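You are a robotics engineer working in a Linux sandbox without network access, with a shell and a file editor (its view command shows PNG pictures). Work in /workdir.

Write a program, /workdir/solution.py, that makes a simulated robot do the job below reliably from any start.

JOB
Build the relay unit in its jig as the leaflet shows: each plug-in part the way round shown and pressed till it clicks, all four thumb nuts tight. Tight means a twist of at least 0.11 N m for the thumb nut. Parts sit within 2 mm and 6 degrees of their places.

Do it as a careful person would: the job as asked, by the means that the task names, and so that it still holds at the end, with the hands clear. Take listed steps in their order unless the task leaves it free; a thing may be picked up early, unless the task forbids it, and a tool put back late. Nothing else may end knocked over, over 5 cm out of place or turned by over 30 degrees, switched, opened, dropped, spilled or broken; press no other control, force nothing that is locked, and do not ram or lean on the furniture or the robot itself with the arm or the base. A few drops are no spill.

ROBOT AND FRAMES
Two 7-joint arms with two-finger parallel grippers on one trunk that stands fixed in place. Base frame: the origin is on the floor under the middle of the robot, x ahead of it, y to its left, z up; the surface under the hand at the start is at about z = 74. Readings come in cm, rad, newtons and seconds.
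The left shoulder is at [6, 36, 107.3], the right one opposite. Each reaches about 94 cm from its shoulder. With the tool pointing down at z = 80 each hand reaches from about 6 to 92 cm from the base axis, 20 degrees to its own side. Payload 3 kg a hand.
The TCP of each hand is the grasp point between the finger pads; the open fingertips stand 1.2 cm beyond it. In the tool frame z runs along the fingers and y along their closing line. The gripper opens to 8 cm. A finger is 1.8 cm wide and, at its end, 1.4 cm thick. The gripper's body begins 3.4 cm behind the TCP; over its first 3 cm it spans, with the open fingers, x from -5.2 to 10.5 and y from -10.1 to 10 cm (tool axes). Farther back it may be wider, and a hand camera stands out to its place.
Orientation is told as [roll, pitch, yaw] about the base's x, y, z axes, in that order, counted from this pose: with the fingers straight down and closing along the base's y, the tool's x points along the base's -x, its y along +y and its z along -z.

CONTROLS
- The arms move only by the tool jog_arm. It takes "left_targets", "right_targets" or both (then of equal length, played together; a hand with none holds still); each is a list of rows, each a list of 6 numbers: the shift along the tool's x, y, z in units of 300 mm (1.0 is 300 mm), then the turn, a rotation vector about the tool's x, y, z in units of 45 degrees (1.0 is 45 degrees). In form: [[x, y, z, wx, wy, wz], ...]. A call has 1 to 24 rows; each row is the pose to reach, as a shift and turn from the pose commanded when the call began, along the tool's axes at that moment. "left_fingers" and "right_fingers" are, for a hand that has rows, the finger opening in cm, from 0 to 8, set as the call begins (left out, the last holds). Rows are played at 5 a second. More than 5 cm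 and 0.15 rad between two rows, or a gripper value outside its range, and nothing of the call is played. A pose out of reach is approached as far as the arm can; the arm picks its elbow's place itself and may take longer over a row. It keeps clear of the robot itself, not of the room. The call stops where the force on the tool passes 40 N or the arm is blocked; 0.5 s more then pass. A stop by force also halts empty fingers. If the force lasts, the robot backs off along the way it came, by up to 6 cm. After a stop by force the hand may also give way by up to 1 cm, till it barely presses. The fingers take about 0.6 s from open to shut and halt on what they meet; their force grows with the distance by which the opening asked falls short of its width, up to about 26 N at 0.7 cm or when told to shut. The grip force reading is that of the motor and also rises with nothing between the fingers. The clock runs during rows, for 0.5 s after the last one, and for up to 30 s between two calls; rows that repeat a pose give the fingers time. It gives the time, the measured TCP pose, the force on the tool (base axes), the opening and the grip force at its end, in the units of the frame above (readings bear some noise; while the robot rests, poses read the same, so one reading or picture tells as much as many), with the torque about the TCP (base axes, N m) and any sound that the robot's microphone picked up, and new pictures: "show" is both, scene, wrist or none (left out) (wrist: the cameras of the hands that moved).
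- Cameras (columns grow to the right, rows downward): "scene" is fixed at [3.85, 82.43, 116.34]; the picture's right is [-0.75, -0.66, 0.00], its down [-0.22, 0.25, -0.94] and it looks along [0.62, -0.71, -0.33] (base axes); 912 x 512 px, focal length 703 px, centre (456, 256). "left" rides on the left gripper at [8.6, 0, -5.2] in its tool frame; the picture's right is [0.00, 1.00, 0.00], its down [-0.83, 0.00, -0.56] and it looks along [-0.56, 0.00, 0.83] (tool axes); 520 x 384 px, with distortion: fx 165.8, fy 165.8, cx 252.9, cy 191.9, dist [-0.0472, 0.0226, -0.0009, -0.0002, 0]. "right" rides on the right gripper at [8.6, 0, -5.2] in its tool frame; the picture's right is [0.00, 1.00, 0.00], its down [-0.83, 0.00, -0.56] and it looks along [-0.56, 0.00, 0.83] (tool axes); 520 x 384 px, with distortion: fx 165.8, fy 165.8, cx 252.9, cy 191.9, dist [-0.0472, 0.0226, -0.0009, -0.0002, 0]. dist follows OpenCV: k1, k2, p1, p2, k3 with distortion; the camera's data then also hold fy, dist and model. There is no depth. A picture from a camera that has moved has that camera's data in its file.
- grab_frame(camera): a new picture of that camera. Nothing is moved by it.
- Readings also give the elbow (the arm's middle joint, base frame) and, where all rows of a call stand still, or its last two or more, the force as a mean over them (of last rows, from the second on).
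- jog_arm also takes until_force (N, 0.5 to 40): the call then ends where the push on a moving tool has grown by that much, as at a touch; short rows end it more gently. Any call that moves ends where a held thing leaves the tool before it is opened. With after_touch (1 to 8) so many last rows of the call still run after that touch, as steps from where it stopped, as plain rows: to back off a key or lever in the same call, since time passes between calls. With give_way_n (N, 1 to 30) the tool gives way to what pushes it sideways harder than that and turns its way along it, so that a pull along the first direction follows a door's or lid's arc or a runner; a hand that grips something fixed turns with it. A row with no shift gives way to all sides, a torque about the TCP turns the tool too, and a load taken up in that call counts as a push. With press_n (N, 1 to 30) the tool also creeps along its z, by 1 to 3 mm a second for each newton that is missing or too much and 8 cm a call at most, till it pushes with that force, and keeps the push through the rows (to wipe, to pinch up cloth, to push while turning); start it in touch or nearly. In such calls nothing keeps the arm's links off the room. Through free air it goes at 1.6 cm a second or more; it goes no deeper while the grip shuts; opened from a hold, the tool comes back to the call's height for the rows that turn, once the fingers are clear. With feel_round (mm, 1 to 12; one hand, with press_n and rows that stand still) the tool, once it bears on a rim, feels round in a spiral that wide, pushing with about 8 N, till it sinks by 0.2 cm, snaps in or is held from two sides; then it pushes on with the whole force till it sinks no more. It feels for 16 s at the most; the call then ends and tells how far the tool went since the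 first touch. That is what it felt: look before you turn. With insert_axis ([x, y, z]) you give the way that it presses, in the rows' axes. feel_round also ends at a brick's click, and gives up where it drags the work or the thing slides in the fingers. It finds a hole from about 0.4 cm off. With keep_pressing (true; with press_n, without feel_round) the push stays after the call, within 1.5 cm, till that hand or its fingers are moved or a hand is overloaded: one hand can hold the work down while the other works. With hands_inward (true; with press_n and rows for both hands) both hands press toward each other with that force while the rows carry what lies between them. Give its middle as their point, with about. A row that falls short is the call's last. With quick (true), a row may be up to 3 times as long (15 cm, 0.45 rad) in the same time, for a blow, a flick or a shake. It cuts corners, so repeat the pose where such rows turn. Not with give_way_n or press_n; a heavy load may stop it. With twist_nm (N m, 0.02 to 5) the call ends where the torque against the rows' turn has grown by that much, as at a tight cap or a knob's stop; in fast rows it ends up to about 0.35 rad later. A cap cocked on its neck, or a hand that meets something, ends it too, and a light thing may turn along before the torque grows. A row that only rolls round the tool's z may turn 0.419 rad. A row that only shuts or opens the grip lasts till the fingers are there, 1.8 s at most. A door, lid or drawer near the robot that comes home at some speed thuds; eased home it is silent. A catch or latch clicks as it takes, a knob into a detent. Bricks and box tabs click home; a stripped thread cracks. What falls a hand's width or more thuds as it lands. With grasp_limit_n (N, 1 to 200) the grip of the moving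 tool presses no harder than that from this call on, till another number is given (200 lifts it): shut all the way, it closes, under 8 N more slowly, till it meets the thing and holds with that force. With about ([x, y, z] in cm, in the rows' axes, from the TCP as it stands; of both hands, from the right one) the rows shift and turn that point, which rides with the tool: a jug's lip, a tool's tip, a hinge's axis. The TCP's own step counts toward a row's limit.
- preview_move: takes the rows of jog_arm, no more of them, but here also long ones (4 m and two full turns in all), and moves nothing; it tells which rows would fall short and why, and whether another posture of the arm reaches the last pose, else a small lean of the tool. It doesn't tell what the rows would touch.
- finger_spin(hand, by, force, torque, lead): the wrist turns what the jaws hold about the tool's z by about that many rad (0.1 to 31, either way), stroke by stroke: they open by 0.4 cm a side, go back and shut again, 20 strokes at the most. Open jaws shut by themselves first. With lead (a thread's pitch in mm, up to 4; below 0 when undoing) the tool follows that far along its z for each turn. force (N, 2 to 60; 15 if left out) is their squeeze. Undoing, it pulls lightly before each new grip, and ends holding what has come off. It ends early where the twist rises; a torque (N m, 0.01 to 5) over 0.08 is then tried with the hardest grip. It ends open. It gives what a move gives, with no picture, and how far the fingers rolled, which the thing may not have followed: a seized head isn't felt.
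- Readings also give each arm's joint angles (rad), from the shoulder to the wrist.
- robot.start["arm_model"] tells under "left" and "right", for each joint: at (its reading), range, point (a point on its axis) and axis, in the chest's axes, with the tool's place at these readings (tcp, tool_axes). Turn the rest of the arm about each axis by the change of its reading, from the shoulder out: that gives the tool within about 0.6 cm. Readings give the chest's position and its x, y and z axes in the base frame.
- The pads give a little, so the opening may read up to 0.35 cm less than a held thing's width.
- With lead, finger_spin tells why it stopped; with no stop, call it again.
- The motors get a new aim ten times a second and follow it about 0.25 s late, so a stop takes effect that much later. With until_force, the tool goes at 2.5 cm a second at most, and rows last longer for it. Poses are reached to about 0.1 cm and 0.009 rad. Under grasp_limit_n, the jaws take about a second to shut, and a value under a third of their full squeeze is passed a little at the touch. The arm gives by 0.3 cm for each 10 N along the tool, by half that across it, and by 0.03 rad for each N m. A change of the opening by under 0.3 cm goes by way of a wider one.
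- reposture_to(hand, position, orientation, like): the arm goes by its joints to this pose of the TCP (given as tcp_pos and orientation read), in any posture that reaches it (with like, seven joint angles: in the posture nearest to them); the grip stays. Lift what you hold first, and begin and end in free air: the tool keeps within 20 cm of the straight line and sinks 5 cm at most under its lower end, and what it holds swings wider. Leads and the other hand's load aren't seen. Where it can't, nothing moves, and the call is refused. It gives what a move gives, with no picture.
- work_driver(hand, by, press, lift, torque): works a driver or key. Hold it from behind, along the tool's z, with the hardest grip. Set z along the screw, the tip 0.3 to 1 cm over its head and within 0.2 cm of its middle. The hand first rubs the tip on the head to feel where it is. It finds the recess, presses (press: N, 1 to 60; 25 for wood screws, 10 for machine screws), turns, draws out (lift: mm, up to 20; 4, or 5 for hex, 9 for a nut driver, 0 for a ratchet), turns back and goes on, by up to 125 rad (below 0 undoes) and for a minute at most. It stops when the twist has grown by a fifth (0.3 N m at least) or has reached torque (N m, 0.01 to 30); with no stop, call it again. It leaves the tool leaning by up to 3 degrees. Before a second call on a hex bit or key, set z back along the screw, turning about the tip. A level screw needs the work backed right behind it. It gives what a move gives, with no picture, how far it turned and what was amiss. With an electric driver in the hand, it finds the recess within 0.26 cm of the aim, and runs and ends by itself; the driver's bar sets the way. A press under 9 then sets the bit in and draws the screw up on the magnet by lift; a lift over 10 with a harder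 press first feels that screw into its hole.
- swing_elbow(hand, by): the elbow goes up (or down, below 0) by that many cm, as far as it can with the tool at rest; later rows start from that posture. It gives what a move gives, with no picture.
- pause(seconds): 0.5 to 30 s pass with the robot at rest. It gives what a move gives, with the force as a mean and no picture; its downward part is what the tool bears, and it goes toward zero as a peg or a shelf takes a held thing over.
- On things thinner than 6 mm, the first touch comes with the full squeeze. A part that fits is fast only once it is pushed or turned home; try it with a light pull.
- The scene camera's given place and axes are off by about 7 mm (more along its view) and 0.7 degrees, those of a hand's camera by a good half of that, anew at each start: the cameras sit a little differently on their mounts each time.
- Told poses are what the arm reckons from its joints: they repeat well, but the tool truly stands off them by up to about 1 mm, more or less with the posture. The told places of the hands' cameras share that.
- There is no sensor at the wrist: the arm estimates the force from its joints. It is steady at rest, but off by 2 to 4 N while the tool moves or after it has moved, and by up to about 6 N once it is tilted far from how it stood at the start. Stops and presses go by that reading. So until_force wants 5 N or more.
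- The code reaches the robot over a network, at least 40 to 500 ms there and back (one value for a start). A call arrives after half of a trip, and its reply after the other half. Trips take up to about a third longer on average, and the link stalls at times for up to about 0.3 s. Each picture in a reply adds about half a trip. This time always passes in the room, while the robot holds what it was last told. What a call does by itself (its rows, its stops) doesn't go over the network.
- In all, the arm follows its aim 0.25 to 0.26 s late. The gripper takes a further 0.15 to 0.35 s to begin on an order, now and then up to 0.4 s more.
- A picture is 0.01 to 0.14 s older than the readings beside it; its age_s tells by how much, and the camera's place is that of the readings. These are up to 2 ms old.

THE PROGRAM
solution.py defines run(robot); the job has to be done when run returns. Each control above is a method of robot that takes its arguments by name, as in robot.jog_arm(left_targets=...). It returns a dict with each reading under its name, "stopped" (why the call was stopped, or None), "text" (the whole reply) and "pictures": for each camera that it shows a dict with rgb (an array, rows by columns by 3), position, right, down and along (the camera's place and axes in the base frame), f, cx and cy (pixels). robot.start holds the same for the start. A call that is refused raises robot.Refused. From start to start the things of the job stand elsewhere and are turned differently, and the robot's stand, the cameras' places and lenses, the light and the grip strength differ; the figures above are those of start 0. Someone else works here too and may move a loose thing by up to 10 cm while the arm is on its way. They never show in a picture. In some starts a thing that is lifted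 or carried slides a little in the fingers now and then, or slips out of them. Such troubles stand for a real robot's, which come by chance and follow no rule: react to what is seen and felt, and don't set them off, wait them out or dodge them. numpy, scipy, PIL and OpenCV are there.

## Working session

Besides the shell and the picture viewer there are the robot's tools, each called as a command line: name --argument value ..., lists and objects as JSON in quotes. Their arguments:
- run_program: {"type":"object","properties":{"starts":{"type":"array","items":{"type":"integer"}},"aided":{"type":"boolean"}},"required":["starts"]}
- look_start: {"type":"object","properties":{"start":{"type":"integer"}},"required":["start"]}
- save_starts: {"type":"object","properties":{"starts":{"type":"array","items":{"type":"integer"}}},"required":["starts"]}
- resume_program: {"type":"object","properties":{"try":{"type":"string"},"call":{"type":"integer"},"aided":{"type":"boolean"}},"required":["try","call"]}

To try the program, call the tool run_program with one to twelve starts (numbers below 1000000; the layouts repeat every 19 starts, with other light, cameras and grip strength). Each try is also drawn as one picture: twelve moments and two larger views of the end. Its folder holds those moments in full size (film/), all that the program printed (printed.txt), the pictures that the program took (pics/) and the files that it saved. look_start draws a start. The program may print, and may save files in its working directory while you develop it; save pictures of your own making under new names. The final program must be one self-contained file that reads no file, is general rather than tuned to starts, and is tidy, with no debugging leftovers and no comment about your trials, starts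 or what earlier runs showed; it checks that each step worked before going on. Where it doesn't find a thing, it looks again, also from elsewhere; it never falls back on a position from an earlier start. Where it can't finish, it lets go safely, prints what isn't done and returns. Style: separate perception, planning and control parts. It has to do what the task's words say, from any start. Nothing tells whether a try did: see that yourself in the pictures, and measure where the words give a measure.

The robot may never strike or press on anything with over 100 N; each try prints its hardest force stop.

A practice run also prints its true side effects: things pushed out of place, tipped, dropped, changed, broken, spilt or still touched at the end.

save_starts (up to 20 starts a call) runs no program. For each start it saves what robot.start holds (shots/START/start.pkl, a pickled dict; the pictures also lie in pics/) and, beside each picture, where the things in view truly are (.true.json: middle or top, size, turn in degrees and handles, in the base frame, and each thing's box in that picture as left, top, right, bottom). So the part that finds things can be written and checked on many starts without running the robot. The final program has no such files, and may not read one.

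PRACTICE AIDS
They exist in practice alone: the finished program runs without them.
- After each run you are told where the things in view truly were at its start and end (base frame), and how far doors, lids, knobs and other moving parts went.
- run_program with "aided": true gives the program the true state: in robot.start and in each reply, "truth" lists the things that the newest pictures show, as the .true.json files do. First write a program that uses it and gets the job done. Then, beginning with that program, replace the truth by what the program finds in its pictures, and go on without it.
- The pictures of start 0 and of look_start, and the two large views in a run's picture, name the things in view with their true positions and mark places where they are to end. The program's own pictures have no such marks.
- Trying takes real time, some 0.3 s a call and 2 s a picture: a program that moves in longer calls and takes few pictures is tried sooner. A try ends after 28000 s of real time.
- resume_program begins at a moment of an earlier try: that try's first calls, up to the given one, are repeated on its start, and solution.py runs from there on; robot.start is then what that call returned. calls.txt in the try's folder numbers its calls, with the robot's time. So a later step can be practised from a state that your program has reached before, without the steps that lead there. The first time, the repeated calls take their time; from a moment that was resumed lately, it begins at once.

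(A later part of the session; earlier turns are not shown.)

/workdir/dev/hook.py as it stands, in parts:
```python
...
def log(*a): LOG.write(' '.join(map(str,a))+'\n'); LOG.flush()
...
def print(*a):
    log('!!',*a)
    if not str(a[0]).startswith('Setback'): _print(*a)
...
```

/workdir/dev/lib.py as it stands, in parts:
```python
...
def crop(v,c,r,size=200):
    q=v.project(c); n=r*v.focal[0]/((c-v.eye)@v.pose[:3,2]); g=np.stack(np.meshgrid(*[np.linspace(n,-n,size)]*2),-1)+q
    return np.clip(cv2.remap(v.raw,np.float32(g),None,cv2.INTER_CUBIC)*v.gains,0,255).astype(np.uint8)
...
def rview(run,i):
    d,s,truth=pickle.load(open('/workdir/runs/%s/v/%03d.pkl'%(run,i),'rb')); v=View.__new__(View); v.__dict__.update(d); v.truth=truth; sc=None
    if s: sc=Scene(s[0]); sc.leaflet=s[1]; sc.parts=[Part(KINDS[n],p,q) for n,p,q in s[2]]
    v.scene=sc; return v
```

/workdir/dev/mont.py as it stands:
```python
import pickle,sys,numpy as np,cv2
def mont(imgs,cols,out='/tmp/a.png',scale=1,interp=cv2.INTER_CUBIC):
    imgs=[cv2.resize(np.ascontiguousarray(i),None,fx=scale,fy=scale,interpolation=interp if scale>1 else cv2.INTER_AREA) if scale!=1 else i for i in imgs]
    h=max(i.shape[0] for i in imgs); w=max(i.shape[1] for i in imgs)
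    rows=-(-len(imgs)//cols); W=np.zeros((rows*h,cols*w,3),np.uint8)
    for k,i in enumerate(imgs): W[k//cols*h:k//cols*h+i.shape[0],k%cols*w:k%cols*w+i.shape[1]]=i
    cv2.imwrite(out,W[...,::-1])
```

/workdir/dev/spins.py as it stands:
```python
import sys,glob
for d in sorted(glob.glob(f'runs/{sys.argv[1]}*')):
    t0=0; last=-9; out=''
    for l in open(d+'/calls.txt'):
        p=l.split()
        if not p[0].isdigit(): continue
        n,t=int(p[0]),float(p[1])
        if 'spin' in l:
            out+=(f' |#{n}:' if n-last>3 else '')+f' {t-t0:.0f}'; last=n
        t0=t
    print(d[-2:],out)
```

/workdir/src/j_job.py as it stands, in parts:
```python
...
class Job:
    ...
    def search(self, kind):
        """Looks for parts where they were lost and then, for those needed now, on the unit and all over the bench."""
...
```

```bash
cd /workdir; for s in 13 23; do echo "-- $s"; python3 dev/brief.py 040_start$s | sed -e 's/\( SEATEDF\)\+/ SF/g' -e 's/\( D-\)\+/ D-/g' | cut -c1-190; done; grep -c ' DROP' runs/040_*/log.txt | tr '\n' ' '; python3 dev/spins.py 040
```

```text
-- 13
#49 l:board(89.9,34.9,76.2)L4>L0 d1.2 w2.4 17/18 v15q.81L4
#162 l:relay(80.9,-1.0,75.5)L0>L0 d0.8 w1.2 18/18 v37q.00L0
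#199 l:fuse(55.7,15.9,74.4)L90>L90 d0.6 w2.9 0/0 v44q.88L90
#223 l:fuse(48.3,-3.9,74.4)L90>L0 d0.4 w2.9 30/60 v49q.94L90
#247 l:fuse(48.3,-0.9,75.3)L0>seat d1.5 w0.8 0/0 v54q.94L0 DROP[([59.2,1.5,75.3],0)] !!! Setback: test drop.
#264 D56 v59q.96L0 r:fuse(59.2,1.5,75.4)L0>seat d1.5 w0.8 0/0 v62q.93L0
#307 l:fuse(51.3,3.4,75.4)L0>seat d1.5 w2.9 0/0 v66q.87L0 DROP[([85.5,9.3,74.4],90)] !!! Setback: test drop.
#328 D68 v71q.82L90 l:fuse(85.4,9.4,74.4)L90>L90 d0.8 w3.6 16/16 v74q.75L90
#374 l:fuse(48.3,-3.9,74.4)L90>L0 d0.4 w2.9 30/60 v79q.86L90 !otherwise than it seemed.
#386 l:fuse(47.6,-4.4,74.4)L90>L0 d0.4 w2.9 30/60 v83q.87L90
#433 l:card(65.7,22.8,76.2)L0>seat d1.5 w0.7 0/0 v92q.90L0 DROP[([70.3,-3.7,78.4],65)] !!! Setback: test drop.
#453 D94 v97q.81L66 NONE 10s !it can be taken.
#475 D100 v103q.59L65 NONE 12s !it can be taken.
#495 D106 v109q.81L66 NONE 11s !it can be taken.
#515 D112 v115q.81L65 NONE 4s !it can be taken. !4 x thumb nut.
-- 23
#139 l:relay(87.3,20.6,75.5)L0>L0 d1.2 w1.2 18/18 v34q.98L0
#176 l:fuse(56.6,11.9,75.3)L0>seat d1.5 w0.8 0/0 v41q.89L0 DROP[([56.8,11.7,75.3],0)] !!! Setback: test drop.
#193 D43 v46q.97L0 r:fuse(56.8,11.7,75.4)L0>seat d1.5 w0.8 0/0 v49q.92L0
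#236 r:fuse(77.0,-2.8,75.4)L0>L0 d1.5 w2.9 0/0 v53q.86L0
#253 r:fuse(46.3,-4.0,75.4)L0>seat d1.5 w2.9 0/0 v56q.93L0 DROP[([67.4,6.1,77.1],90)] !!! Setback: test drop.
#271 D58 v61q.87L89 l:fuse(67.4,6.1,77.0)L89>L90 d0.6 w7.0 0/18 v64q.87L88 !thing left the tool. SF
#330 D71 v74q.97L5 v77q.88L5 v80q.81L90 D83 v86q.94L4 v89q.82L104 r:relay(69.2,-4.9,78.5)L4>seat d1.5 w2.9 4/0 v92q.92L4 homeF homeF
#452 r:relay(68.9,-1.9,78.6)L5>L0 d0.6 w2.9 8/6 18s v102q.45L76 !longer where it was.
#464 D- D109 v112q.65L17 r:relay(68.0,-2.4,78.2)L17>seat d1.5 w2.9 17/0 v115q.67L0 !otherwise than it seemed.
#505 r:relay(68.7,3.3,78.3)L104>L90 d0.8 w3.2 0/15 24s v119q.59L103 !otherwise than it seemed.
#517 l:relay(68.4,2.6,77.7)L103>L90 d0.6 w3.0 0/13 v123q.50L107 !longer where it was.
#532 D127 v130q.56L101 l:relay(68.4,2.6,77.7)L101>L90 d0.6 w3.0 0/11 v133q.61L104
#577 l:relay(68.7,1.1,78.6)L5>seat d1.5 w1.2 5/0 v138q.73L0 !otherwise than it seemed.
#589 l:relay(43.4,-1.0,74.7)L90>L90 d0.8 w3.0 0/0 v142q.95L90 !otherwise than it seemed.
#602 l:relay(43.2,-1.0,74.6)L90>L90 d0.8 w3.0 0/0 v146q.00L90
#627 r:relay(46.3,-4.0,74.7)L90>L0 d0.5 w2.9 33/57 v151q.05L90
#679 r:fuse(67.5,6.1,77.2)L90>L90 d0.6 w5.7 0/0 18s v160q.90L90 !otherwise than it seemed.
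#694 l:fuse(67.4,5.7,76.6)L90>L90 d0.8 w4.6 48/48 v164q.88L90 !from after the stop).
#715 r:fuse(65.4,3.4,83.3)L89>L0 d0.4 w2.9 29/60 v167q0.72L87 !longer where it was.
#729 D171 v174q.89L93 l:fuse(67.2,6.0,77.2)L93>L90 d0.6 w5.3 8/11 v177q.89L90 !beside the yellow fuse.
#766 D181 v184q.79L90 v187q.94L0 r:fuse(67.2,6.0,77.2)L90>L90 d0.6 w5.3 16/16 20s v190q.81L90 !thing left the tool.
#818 D194 v197q.80L90 l:fuse(60.2,8.9,77.4)L90>L90 d0.6 w2.7 0/0 v200q.79L90 !beside the yellow fuse.
#854 D204 v207q.79L90 v210q.96L0 D- r:fuse(60.2,8.9,77.4)L90>L90 d0.6 w2.7 0/0 v219q.65L90 !beside the yellow fuse.
#925 D223 v226q.80L90 v229q.51L103 l:fuse(59.7,8.9,77.4)L90>L90 d0.6 w2.9 0/0 v232q.32L90 !longer where it was.
#969 D236 v239q.78L90 l:fuse(60.8,7.8,77.4)L90>L90 d0.6 w2.7 0/0 !from after the stop).
#1000 r:fuse(60.8,7.8,77.4)L90>L90 d0.6 w2.7 0/0 v245q.79L90 !beside the yellow fuse.
#1019 D249 v252q.72L0 v255q.96L0 D- D264 v267q.59L84 l:fuse(58.7,4.5,76.5)L0>seat d0.6 w0.8 0/0 v270q.79L9 !otherwise than it seemed.
#1096 l:fuse(58.6,4.7,76.5)L9>seat d0.9 w0.8 9/0 v272q.49L16 !longer where it was.
#1109 D276 v279q.69L19 r:fuse(58.8,4.5,77.0)L19>seat d0.6 w0.8 19/0 v282q.62L13 !otherwise than it seemed.
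#1145 r:fuse(58.8,4.5,76.8)L13>seat d1.2 w0.8 13/0 v286q.52L18 !beside the yellow fuse. !4 x thumb nut.
runs/040_start1/log.txt:4 runs/040_start10/log.txt:7 runs/040_start12/log.txt:5 runs/040_start13/log.txt:3 runs/040_start14/log.txt:5 runs/040_start17/log.txt:2 runs/040_start18/log.txt:2 runs/040_start23/log.txt:2 runs/040_start3/log.txt:2 runs/040_start5/log.txt:4 runs/040_start7/log.txt:4 runs/040_start8/log.txt:6 t1  |#774: 62 63 16 13 |#841: 63 64 15 14
10  |#784: 62 62 16 13 |#891: 61 62 16 14
12  |#871: 62 |#875: 62 17 7 |#914: 61 62 17 7
13 
14  |#814: 65 |#818: 64 17 13 |#846: 64 64 17 14
17  |#606: 61 64 16 8 |#636: 63 62 15 15
18  |#634: 61 62 16 7 |#663: 61 62 16 7
23 
t3  |#533: 63 63 16 7 |#603: 64 64 16 14
t5  |#745: 61 62 16 14 |#811: 61 62 15 7
t7  |#836: 60 60 23 7 |#865: 60 60 16 7
t8  |#936: 61 62 15 8 |#1143: 61 62 16 8
```

```bash
cd /workdir; f(){ awk "/after call $1,/,/Setback/" runs/040_start23/log.txt | grep -v preview | sed -e 's/; the commanded.*//' -e 's/jog_ar //' | cut -c1-190; }; f 271; f 694; f 766 | tail -6; f 969
cd dev; python3 - <<'E'
from lib import *
ims=[]
for run,i,c in [('040_start23',i,(67.4,5,77)) for i in (59,60,63,64,65,66,162,164)]+[('040_start13',i,(70.3,-3.7,78)) for i in (94,97,98,99)]:
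    v=rview(run,i); ims.append(crop(v,np.array(c),6,380))
mont(ims,4)
E
```

```text
== yellow fuse after call 271, t 434 real 668
   #273 t440 r 24  [38.01, -57.99, 101.98] F [1.9, -0.8, -1.0] Mz 0.02 w 0.99 0.1   
   #274 t440 r 1  [38.02, -57.97, 101.97] F [1.2, -0.3, -0.9] Mz 0.02 w 0.99 0.0   
   #276 t445 l 22 {'left_fingers': 8.0} [64.01, 5.11, 86.79] F [0.5, 2.8, 3.0] Mz 0.17 w 8.0 0.0   
   #279 t449 l 15 {'left_fingers': 8.0} [65.29, 5.08, 86.67] F [-0.7, 0.6, 1.9] Mz 0.07 w 8.0 0.0   
   #282 t453 l 17 {'left_fingers': 8.0} [64.82, 6.07, 86.72] F [-0.5, 1.1, 2.9] Mz 0.03 w 8.0 0.1   
  discover [58, 59, 60] [('yellow fuse', [67.4, 6.0, 77.0], 83)] missing []
   #285 t460 l 24 {'left_fingers': 8.0} [69.32, 7.23, 82.27] F [-0.9, 2.4, 0.9] Mz 0.15 w 8.0 0.1   
   #286 t461 l 1 {'left_fingers': 8.0} [69.31, 7.23, 82.25] F [-0.5, 1.9, 0.5] Mz 0.11 w 8.0 0.0   
   #289 t465 l 15 {'left_fingers': 8.0} [68.74, 5.3, 82.49] F [-0.7, 1.3, 1.3] Mz 0.04 w 8.0 0.0   
   #292 t469 l 16 {'left_fingers': 8.0} [67.35, 3.79, 82.2] F [-2.0, 0.8, 2.2] Mz 0.24 w 8.0 0.1   
  confirm v [61, 62, 63] q0.87 s0.87 [-0.16 -0.01  0.   -0.47  5.87 -0.95] [67.37  6.06 77.03] lean 89 mark 0.00
  PLAN left yellow fuse [67.37  6.06 77.03] lean 89 -> ('STAGE', array([42.03,  1.68]), 90) cost 13.1 depth 0.55 w 6.97 tilts [0, 18] 6s
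   #295 t479 l 13 {'left_fingers': 8.0} [63.31, 0.02, 84.13] F [-0.5, 2.2, 1.8] Mz -0.03 w 8.0 0.0   
   #298 t481 l 7 {'left_fingers': 8.0} [70.34, -1.86, 84.04] F [-1.4, 1.8, 1.4] Mz 0.12 w 8.0 0.0   
   #301 t484 l 9 {'left_fingers': 8.0} [62.35, 7.19, 84.12] F [-0.7, 1.6, 1.1] Mz -0.06 w 8.0 0.0   
   #304 t486 l 7 {'left_fingers': 8.0} [68.6, 4.67, 81.07] F [-1.0, 2.2, 1.1] Mz 0.1 w 8.0 0.0   
  confirm v [64, 65, 66, 67] q0.87 s0.87 [-0.02  0.02 -0.06  0.42 -0.47 -2.32] [67.36  6.13 77.05] lean 88 mark 0.00
   #306 t488 l 2 {'left_fingers': 8.0} [68.71, 4.73, 79.67] F [-0.6, 0.4, 1.2] Mz 0.16 w 8.0 0.1   
   #307 t490 l 4 {'until_force': 8} [68.67, 4.68, 78.52] F [-1.0, 1.8, 1.2] Mz 0.18 w 8.0 0.1   
   #308 t491 l 1 {'left_fingers': 0.0} [69.09, 4.12, 78.99] F [16.7, -13.7, 2.8] Mz -0.21 w 2.14 27.5   
   #309 t494 l 8  [68.69, 4.61, 84.31] F [0.1, 2.3, 0.6] Mz -0.03 w 0.0 20.5 stopped in row 8 (left hand): the held thing left the tool
   #310 t494 l 1 {'left_fingers': 0.0} [68.69, 4.61, 84.3] F [0.6, 2.2, 0.1] Mz -0.05 w 0.0 20.8   
   #311 t496 l 1 {'left_fingers': 1.0} [68.69, 4.61, 84.31] F [-0.2, 2.4, 0.0] Mz -0.04 w 0.99 0.0   
!! Setback: stopped in row 8 (left hand): the held thing left the tool.
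== yellow fuse after call 694, t 1210 real 1505
  PLAN left yellow fuse [67.44  5.65 76.59] lean 90 -> ('STAGE', array([ 43.69, -11.67]), 90) cost 20.8 depth 0.80 w 4.56 tilts [48, 48] 14s
   #696 t1229 r 24  [37.72, -57.96, 101.81] F [-1.3, -0.5, -1.0] Mz 0.08 w 7.1 0.1   
   #697 t1230 r 1  [38.03, -57.99, 102.0] F [-1.0, -1.1, -0.2] Mz 0.1 w 7.1 0.1   
   #699 t1234 l 21 {'left_fingers': 5.96} [67.8, 12.95, 80.65] F [-1.0, 0.8, 0.4] Mz 0.1 w 5.95 0.1   
   #702 t1237 l 8 {'left_fingers': 5.96} [68.38, 13.74, 85.41] F [-0.5, 2.0, 0.7] Mz 0.02 w 5.95 0.1   
   #705 t1239 l 8 {'left_fingers': 5.96} [70.58, 7.35, 79.75] F [-1.2, 1.0, 1.0] Mz 0.11 w 5.95 0.0   
  confirm v [164, 165, 166] q0.88 s0.88 [-0.03  0.01 -0.02 -0.52 -0.07 -0.02] [67.46  5.67 76.62] lean 90 mark 0.00
   #707 t1242 l 2 {'left_fingers': 5.96} [70.0, 6.76, 78.87] F [0.5, 2.1, 0.7] Mz 0.02 w 5.95 0.1   
   #708 t1244 l 5 {'until_force': 8} [69.25, 5.93, 77.94] F [-0.2, 0.5, 0.0] Mz -0.03 w 5.95 0.1   
   #709 t1249 l 1 {'left_fingers': 0.0} [69.82, 6.24, 78.35] F [13.2, 4.1, 2.3] Mz -0.09 w 0.58 27.1   
   #710 t1252 l 8  [69.32, 6.02, 83.69] F [0.0, 2.4, -4.3] Mz -0.09 w 0.42 26.5   
   #712 t1253 l 18  [66.93, 4.53, 85.12] F [1.7, -1.1, -2.0] Mz 0.07 w 0.42 27.0 stopped in row 5 (left hand): the force on the tool passed its limit at 56 N (the readings are from after the
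   #713 t1254 l 1 {'left_fingers': 0.0} [66.97, 4.73, 85.1] F [0.3, 1.1, -3.6] Mz 0.14 w 0.42 27.1  snap 
   #714 t1255 l 1 {'left_fingers': 0.87} [67.14, 4.98, 84.96] F [2.0, 5.7, 0.6] Mz 0.1 w 0.83 0.0   
   #715 t1256 l 5  [68.34, 6.18, 87.0] F [-0.5, 2.6, -0.7] Mz 0.04 w 0.86 0.1   
!! Setback: stopped in row 5 (left hand): the force on the tool passed its limit at 56 N (the readings are from after the stop).
   #813 t1448 r 1 {'right_fingers': 0.0} [68.48, 5.81, 78.89] F [5.5, 2.4, 1.3] Mz 0.25 w 3.23 27.5   
   #814 t1450 r 7  [68.85, 5.48, 83.58] F [12.8, -4.0, -8.6] Mz 0.11 w 0.45 27.0   
   #816 t1452 r 24  [60.87, 4.72, 85.97] F [0.8, 0.3, -0.6] Mz 0.15 w 0.0 19.3 stopped in row 9 (right hand): the held thing left the tool
   #817 t1453 r 1 {'right_fingers': 0.0} [60.91, 4.65, 85.92] F [0.3, 0.9, -0.3] Mz 0.2 w 0.0 20.0   
   #818 t1454 r 1 {'right_fingers': 1.0} [60.92, 4.65, 85.92] F [1.0, 0.8, -0.5] Mz 0.23 w 0.99 0.2   
!! Setback: stopped in row 9 (right hand): the held thing left the tool.
== yellow fuse after call 969, t 1766 real 2005
   #971 t1775 l 24 {'left_fingers': 8.0} [59.24, 8.61, 86.65] F [-0.7, 0.0, 2.6] Mz -0.06 w 8.0 0.2   
   #972 t1776 l 4 {'left_fingers': 8.0} [59.18, 8.65, 86.66] F [-1.2, 0.2, 2.2] Mz -0.17 w 8.0 0.0   
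   #975 t1780 l 15 {'left_fingers': 8.0} [62.98, 6.95, 86.05] F [-1.4, 2.3, 0.7] Mz 0.12 w 8.0 0.1   
   #978 t1784 l 17 {'left_fingers': 8.0} [59.89, 9.54, 86.67] F [0.4, 0.3, 3.6] Mz -0.04 w 8.0 0.1   
  discover [236, 237, 238] [('yellow fuse', [60.9, 7.8, 77.3], 90)] missing []
   #981 t1799 l 24 {'left_fingers': 8.0} [62.9, 8.96, 82.57] F [-0.4, -0.1, 2.1] Mz 0.04 w 8.0 0.0   
   #982 t1800 l 1 {'left_fingers': 8.0} [62.89, 8.96, 82.58] F [-1.5, -0.1, 2.4] Mz -0.01 w 8.0 0.1   
   #985 t1804 l 15 {'left_fingers': 8.0} [63.37, 6.39, 82.26] F [-1.4, 0.7, 1.8] Mz 0.06 w 8.0 0.0   
   #988 t1808 l 17 {'left_fingers': 8.0} [60.09, 5.67, 82.56] F [-1.7, 1.0, 1.9] Mz 0.04 w 8.0 0.1   
  confirm v [239, 240, 241] q0.78 s0.87 [-0.05  0.04 -0.01  0.72  0.01  0.02] [60.84  7.81 77.37] lean 90 mark 0.00
  PLAN left yellow fuse [60.84  7.81 77.37] lean 90 -> ('STAGE', array([40.34, -2.62]), 90) cost 7.1 depth 0.55 w 2.66 tilts [0, 0] 7s
   #991 t1822 l 21 {'left_fingers': 4.06} [56.01, 12.0, 84.0] F [-0.7, 0.1, 2.5] Mz 0.0 w 4.1 0.0   
   #994 t1824 l 7 {'left_fingers': 4.06} [55.13, 4.89, 84.01] F [-1.2, 2.1, 1.0] Mz -0.06 w 4.1 0.1   
   #997 t1826 l 7 {'left_fingers': 4.06} [57.32, 2.84, 87.95] F [-1.7, 1.5, 1.6] Mz -0.01 w 4.1 0.0   
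   #1000 t1829 l 8 {'left_fingers': 4.06} [62.11, 7.76, 82.73] F [-1.0, 0.8, 0.4] Mz 0.19 w 4.58 0.0 stopped in row 8 (left hand): the force on the tool passed its limit at 40 N (the reading
!! Setback: stopped in row 8 (left hand): the force on the tool passed its limit at 40 N (the readings are from after the stop).
```

View /tmp/a.png

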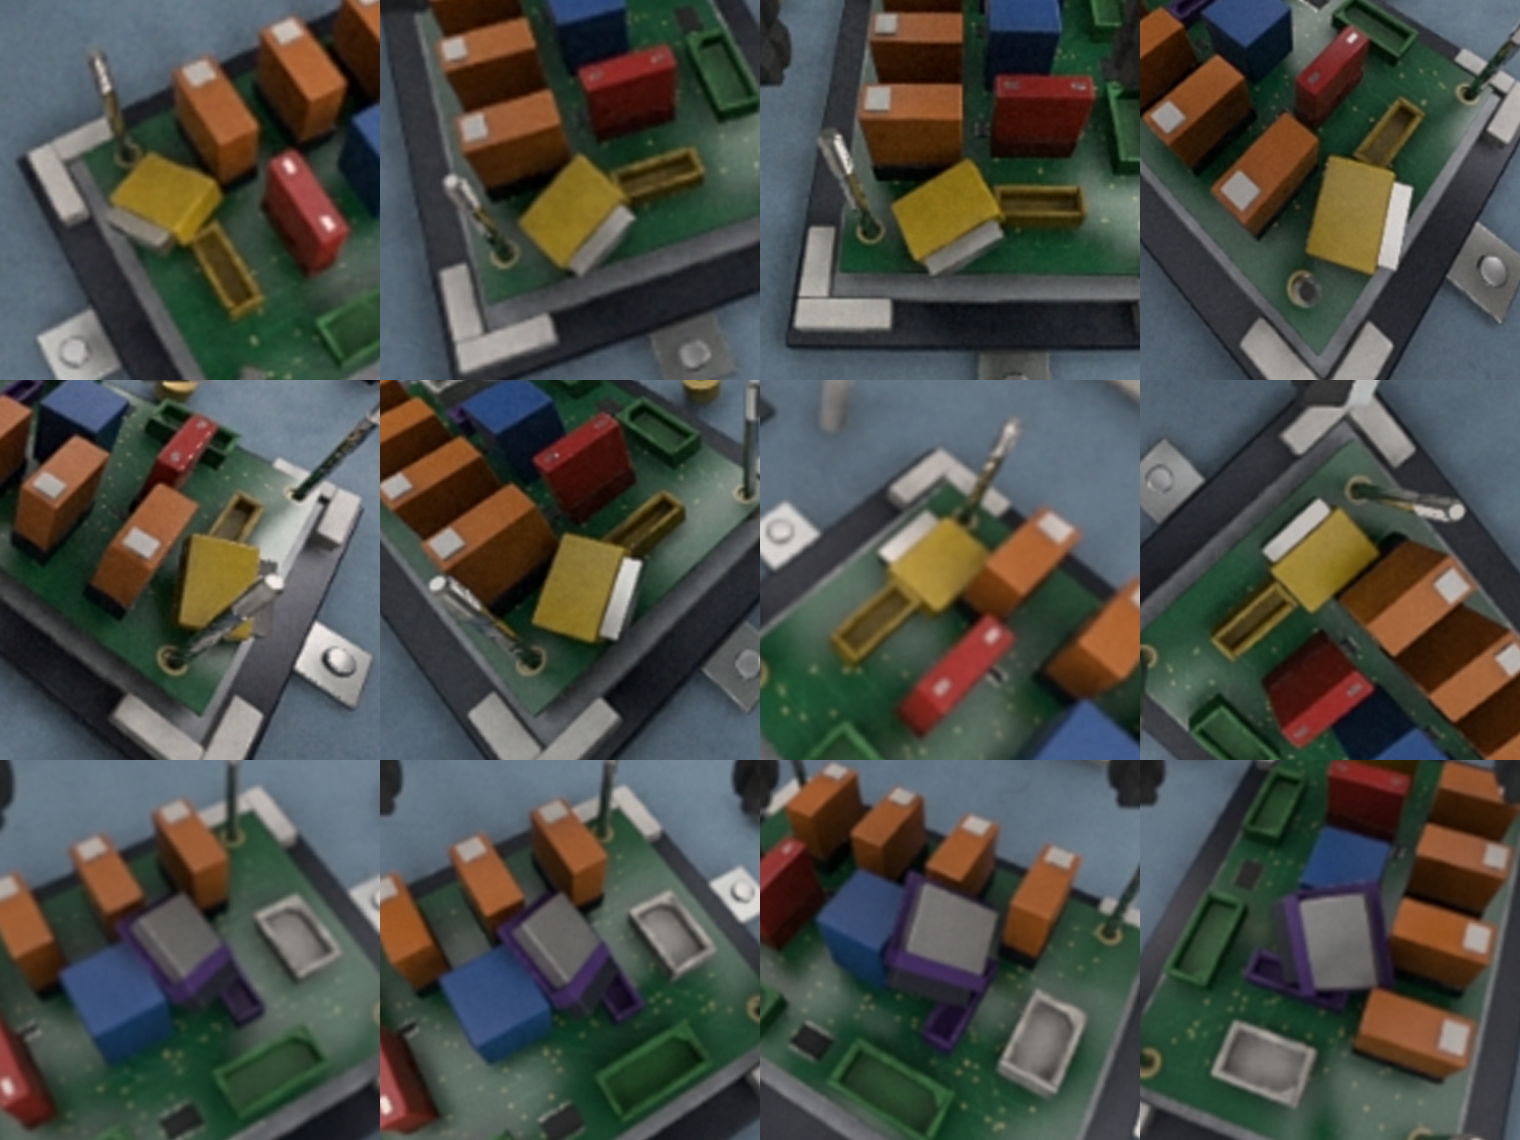

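```bash
cd /workdir; sed -n '/^class Bulk/,$p' src/a_geometry.py; sed -n '/^def finger_bulk/,/def viewpoints/p' src/f_planning.py; grep -h -A2 'DROP spacer at 2.0' runs/039*/log.txt | grep "fingers': 0.0" | sed 's/.* w //'; python3 - <<'E'
import glob,re,collections
R=collections.defaultdict(list)
for f in glob.glob('/workdir/runs/0[1-4]*/log.txt'):
    k=None
    for l in open(f):
        if l.startswith('== '): k=l[3:l.find(' after')]
        m=re.search(r'#(\d+) .* w (\S+) (\S+) ',l)
        if m and k and m[2]!='None' and float(m[3])>22 and 0.12<float(m[2])<0.62: R[k,f.split('/')[-2]].append(float(m[2]))
for k in sorted(R): print(k,len(R[k]),min(R[k]),max(R[k]))
E
```

```text
class Bulk:
    """The solids of several placed shapes, for telling how near two such sets come."""

    def __init__(self, placed, keep=lambda solid: True):
        solids = [(solid, place) for shape, place in placed for solid in shape.solids
                  if solid.half.min() > 0.03 and keep(solid)]
        self.axes = np.float32([place[:3, :3] for _, place in solids])
        self.centres = np.float32([carry(place, solid.centre) for solid, place in solids])
        self.halves = np.float32([solid.half for solid, _ in solids])
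        self.is_round = np.array([solid.is_round for solid, _ in solids])
        self.points = np.float32(np.vstack([carry(place, solid.skeleton) for solid, place in solids]))
        self.low, self.high = self.points.min(0), self.points.max(0)

    def distances(self, points, which=slice(None)):
        """Signed distances from the points to the solids, one row for each solid."""
        offsets = abs((np.float32(points) - self.centres[which, None]) @ self.axes[which])
        beyond, is_round = offsets - self.halves[which, None], self.is_round[which]
        beyond[is_round, :, 0] += length(offsets[is_round, :, :2]) - offsets[is_round, :, 0]
        beyond[is_round, :, 1] = -1e3
        x, y, z = np.moveaxis(beyond, 2, 0)
        outside = np.sqrt(np.maximum(x, 0) ** 2 + np.maximum(y, 0) ** 2 + np.maximum(z, 0) ** 2)
        return outside + np.minimum(np.maximum(np.maximum(x, y), z), 0)

    def gap(self, place, other, enough=3.0):
        """The gap to another bulk when this one is put at place; no more than enough."""
        back, result = inverse(place), enough
        theirs = carry(back, other.points)
        theirs = theirs[((theirs > self.low - enough) & (theirs < self.high + enough)).all(1)]
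        if len(theirs):
            result = min(result, self.distances(theirs).min())
        reach = abs(back[:3, :3] @ other.axes) @ other.halves[:, :, None]
        near = (abs(carry(back, other.centres) - (self.low + self.high) / 2)
                < reach[:, :, 0] + (self.high - self.low) / 2 + max(result, 0)).all(1)
        if near.any() and result > 0:
            result = min(result, other.distances(carry(place, self.points), near).min())
        return float(result)
def finger_bulk(opening):
    return Bulk([(fingers(opening), shift())])


@dataclass
class Posture:
    """An arm with its elbow up. Twist, bend and roll are the angles of its last three joints from
    their middles, in degrees, and sideways is the sine of the tool's lean out of the arm's plane."""
    elbow: np.ndarray
    wrist: np.ndarray
    stretch: float
    twist: float
    bend: float
    roll: float
    lean: float
    sideways: float

    def is_feasible(self, in_passing=False):
        nearest = 26 + 20 * ramp(self.sideways, 0.35, 0.75) - 6 * in_passing
        return (nearest < self.stretch < 71.4 + 0.2 * in_passing and abs(self.roll) < 152 + 6 * in_passing
                and self.twist < 110 + 15 * in_passing and -12 - 10 * in_passing < self.bend < 165)

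    @property
    def is_easy(self):
        """Whether the wrist keeps well away from the robot, from its stops, and from flipping over."""
        is_tame = self.lean < 22 or self.stretch > 60 or self.bend > 20 and self.sideways < 0.55
        return is_tame and abs(self.roll) < 145 and self.stretch < 70 and self.is_feasible()

    @property
    def strain(self):
        return float(ramp(self.stretch, 66, 71.4) + ramp(self.bend, 20, -12)
                     + ramp(abs(self.roll), 100, 160) + 5 * self.sideways ** 2 * ramp(self.stretch, 66, 40))


class Reach:
    """What one arm can reach."""

    def __init__(self, side, readings):
        model = readings['arm_model'][side]
        self.side, self.sign = side, 1 if side == 'left' else -1
        self.shoulder = np.array(readings['chest position']) + model['point'][0]
        self.middle_yaw = self.sign * np.degrees(np.mean(model['range'][6]))

    def posture(self, tool):
        axis = tool[:3, 2]
        flange = tool[:3, 3] - TOOL_LENGTH * axis
        outwards = unit((flange - self.shoulder) * [1, 1, 0])
        forearm = unit(outwards - Z)
        for _ in range(8):
            ahead = forearm + 0.35 * ramp(forearm @ axis, 0.7, 0.95) * unit(outwards + Z)
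            back = -unit(ahead - (ahead @ axis) * axis)
            span = flange + WRIST_OFFSET * back - self.shoulder
            stretch, outwards = length(span), unit(span * [1, 1, 0])
            cosine = (FOREARM ** 2 + stretch ** 2 - UPPER_ARM ** 2) / (2 * FOREARM * stretch)
            slope = np.arcsin(span[2] / stretch) - np.arccos(np.clip(cosine, -1, 1))
            forearm = outwards * np.cos(slope - FOREARM_BEND) + Z * np.sin(slope - FOREARM_BEND)
        wrist = self.shoulder + span
        yaw = np.degrees(np.arctan2(back @ tool[:3, 1], back @ tool[:3, 0]))
        twist = np.degrees(np.arccos(np.clip(np.cross(axis, back) @ np.cross(Z, outwards), -1, 1)))
        return Posture(wrist - FOREARM * (outwards * np.cos(slope) + Z * np.sin(slope)), wrist, stretch, twist,
                       np.degrees(np.arctan2(-forearm @ back, forearm @ axis)),
                       wrapped(yaw - self.middle_yaw), lean(tool @ DOWN), abs(np.cross(outwards, axis)[2]))

    def coordinates(self, tool):
        """Position, tilt and yaw of the tool, the yaw counted the way that the wrist can go."""
        swing = np.cross(-Z, tool[:3, 2])
        tilt = unit(swing) * np.arctan2(length(swing), -tool[2, 2])
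        yaw = heading(Rotation.from_rotvec(-tilt).apply(-tool[:3, 0]))
        posture = self.posture(tool)
        expected = heading(posture.wrist - self.shoulder) + self.middle_yaw + posture.roll
        return np.r_[tool[:3, 3], tilt[:2], np.radians(expected + wrapped(yaw - expected))]


def from_coordinates(values):
    return from_step(np.r_[values[:5], 0]) @ turn(Z, np.degrees(values[5])) @ DOWN


def along_path(corners, stride, angle):
    """Coordinates at even steps along straight legs; the first corner is left out."""
    steps = []
    for start, end in zip(corners, corners[1:]):
        count = int(np.ceil(max(length((end - start)[:3]) / stride, length((end - start)[3:]) / angle)))
        steps += [start + (end - start) * (k + 1) / count for k in range(count)]
    return steps


class Clearance:
    """Tells how much room an arm has among given obstacles."""

    def __init__(self, reach, obstacles):
        self.reach, self.bulk = reach, Bulk(obstacles)

    def of_fingers(self, tool, opening, enough=2.0):
        return finger_bulk(round(opening, 1)).gap(tool, self.bulk, enough)

    def of_arm(self, tool, enough=3.0, in_passing=False):
        """The least gap of the hand's body and the forearm; negative where out of reach."""
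        posture = self.reach.posture(tool)
        if not posture.is_feasible(in_passing):
            return -1.0
        links = np.linspace(posture.wrist, posture.elbow, 8)
        return HAND_BULK.gap(tool, self.bulk, min(enough, self.bulk.distances(links).min() - 8))

    def of_all(self, tool, opening, load=None, in_passing=False):
        gap = min(self.of_arm(tool, 2.0, in_passing), self.of_fingers(tool, opening))
        return gap if load is None else min(gap, load.gap(tool, self.bulk, 2.0))

    def routes(self, start, goal, opening, load=None, floor=0.0):
        """The corners of free ways between two tool poses that pass over a level, the plainest first."""
        ends = [self.reach.coordinates(tool) for tool in (start, goal)]
        tight = [min(self.of_all(tool, opening, load, True) - 0.15, 0.5) for tool in (start, goal)]
        points = np.vstack([bulk.points for bulk in (HAND_BULK, finger_bulk(round(opening, 1)), load) if bulk])
        lowest = max(max(tool[2, 3], floor - (points @ tool[2, :3]).min()) for tool in (start, goal))

        @functools.lru_cache(None)
        def is_free(one, other, margin):
            """Near an end that is tight itself, less than the margin will do."""
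            for values in along_path([np.array(one), np.array(other)], 1.5, 0.15):
                needed = min(margin, *(gap + 0.25 * length((values - end)[:2]) + 2 * length((values - end)[3:])
                                       for gap, end in zip(tight, ends)))
                if self.of_all(from_coordinates(values), opening, load, True) < needed:
                    return False
            return True

        def way_out(end, height, inwards, aside):
            """From a far end the hand may first draw aside, and then towards its shoulder as it rises."""
            towards = (self.reach.shoulder - end[:3])[:2]
            low = min(height, end[2] + 4) if inwards or aside else height
            beside = end[:2] + np.array([-0.4 * abs(aside), aside]) * (end[0] == max(ends[0][0], ends[1][0]))
            return [end, np.r_[end[:2], low, end[3:]], np.r_[beside, low, end[3:]],
                    np.r_[beside + inwards * ramp(length(towards), 40, 62) * unit(towards), height, end[3:]]]

        ways = sorted(itertools.product((0, 2, 4, 7, 11, 17), (0, 6, 14, 24), (0, 7, -7), (False, True)),
                      key=lambda way: np.abs(way) @ (1, 0.6, 2, 5))
        for margin, (rise, inwards, aside, upright) in itertools.product((1.3, 0.7), ways):
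            out, back = (way_out(end, lowest + rise, inwards, aside) for end in ends)
            corners = [*out, (out[-1] + back[-1]) / 2 * [1, 1, 1, not upright, not upright, 1], *back[::-1]]
            legs = [(tuple(one), tuple(other)) for one, other in zip(corners, corners[1:])]
            if all(is_free(*leg, margin) for leg in sorted(legs, key=lambda leg: length(np.subtract(*leg)))):
                yield corners

    def viewpoints(self, target, distance, yaw, pitch, opening=8.0):
0.39 44.4   
0.4 35.3   
0.4 35.1   
0.42 20.3   
('logic card', '039_start21') 2 0.6 0.6
('logic card', '039_start34') 2 0.6 0.6
('logic card', '039_start47') 19 0.61 0.61
('spacer', '039_start21') 2 0.39 0.39
('spacer', '039_start34') 2 0.4 0.4
('spacer', '039_start47') 2 0.4 0.4
('yellow fuse', '040_start23') 5 0.42 0.58
```

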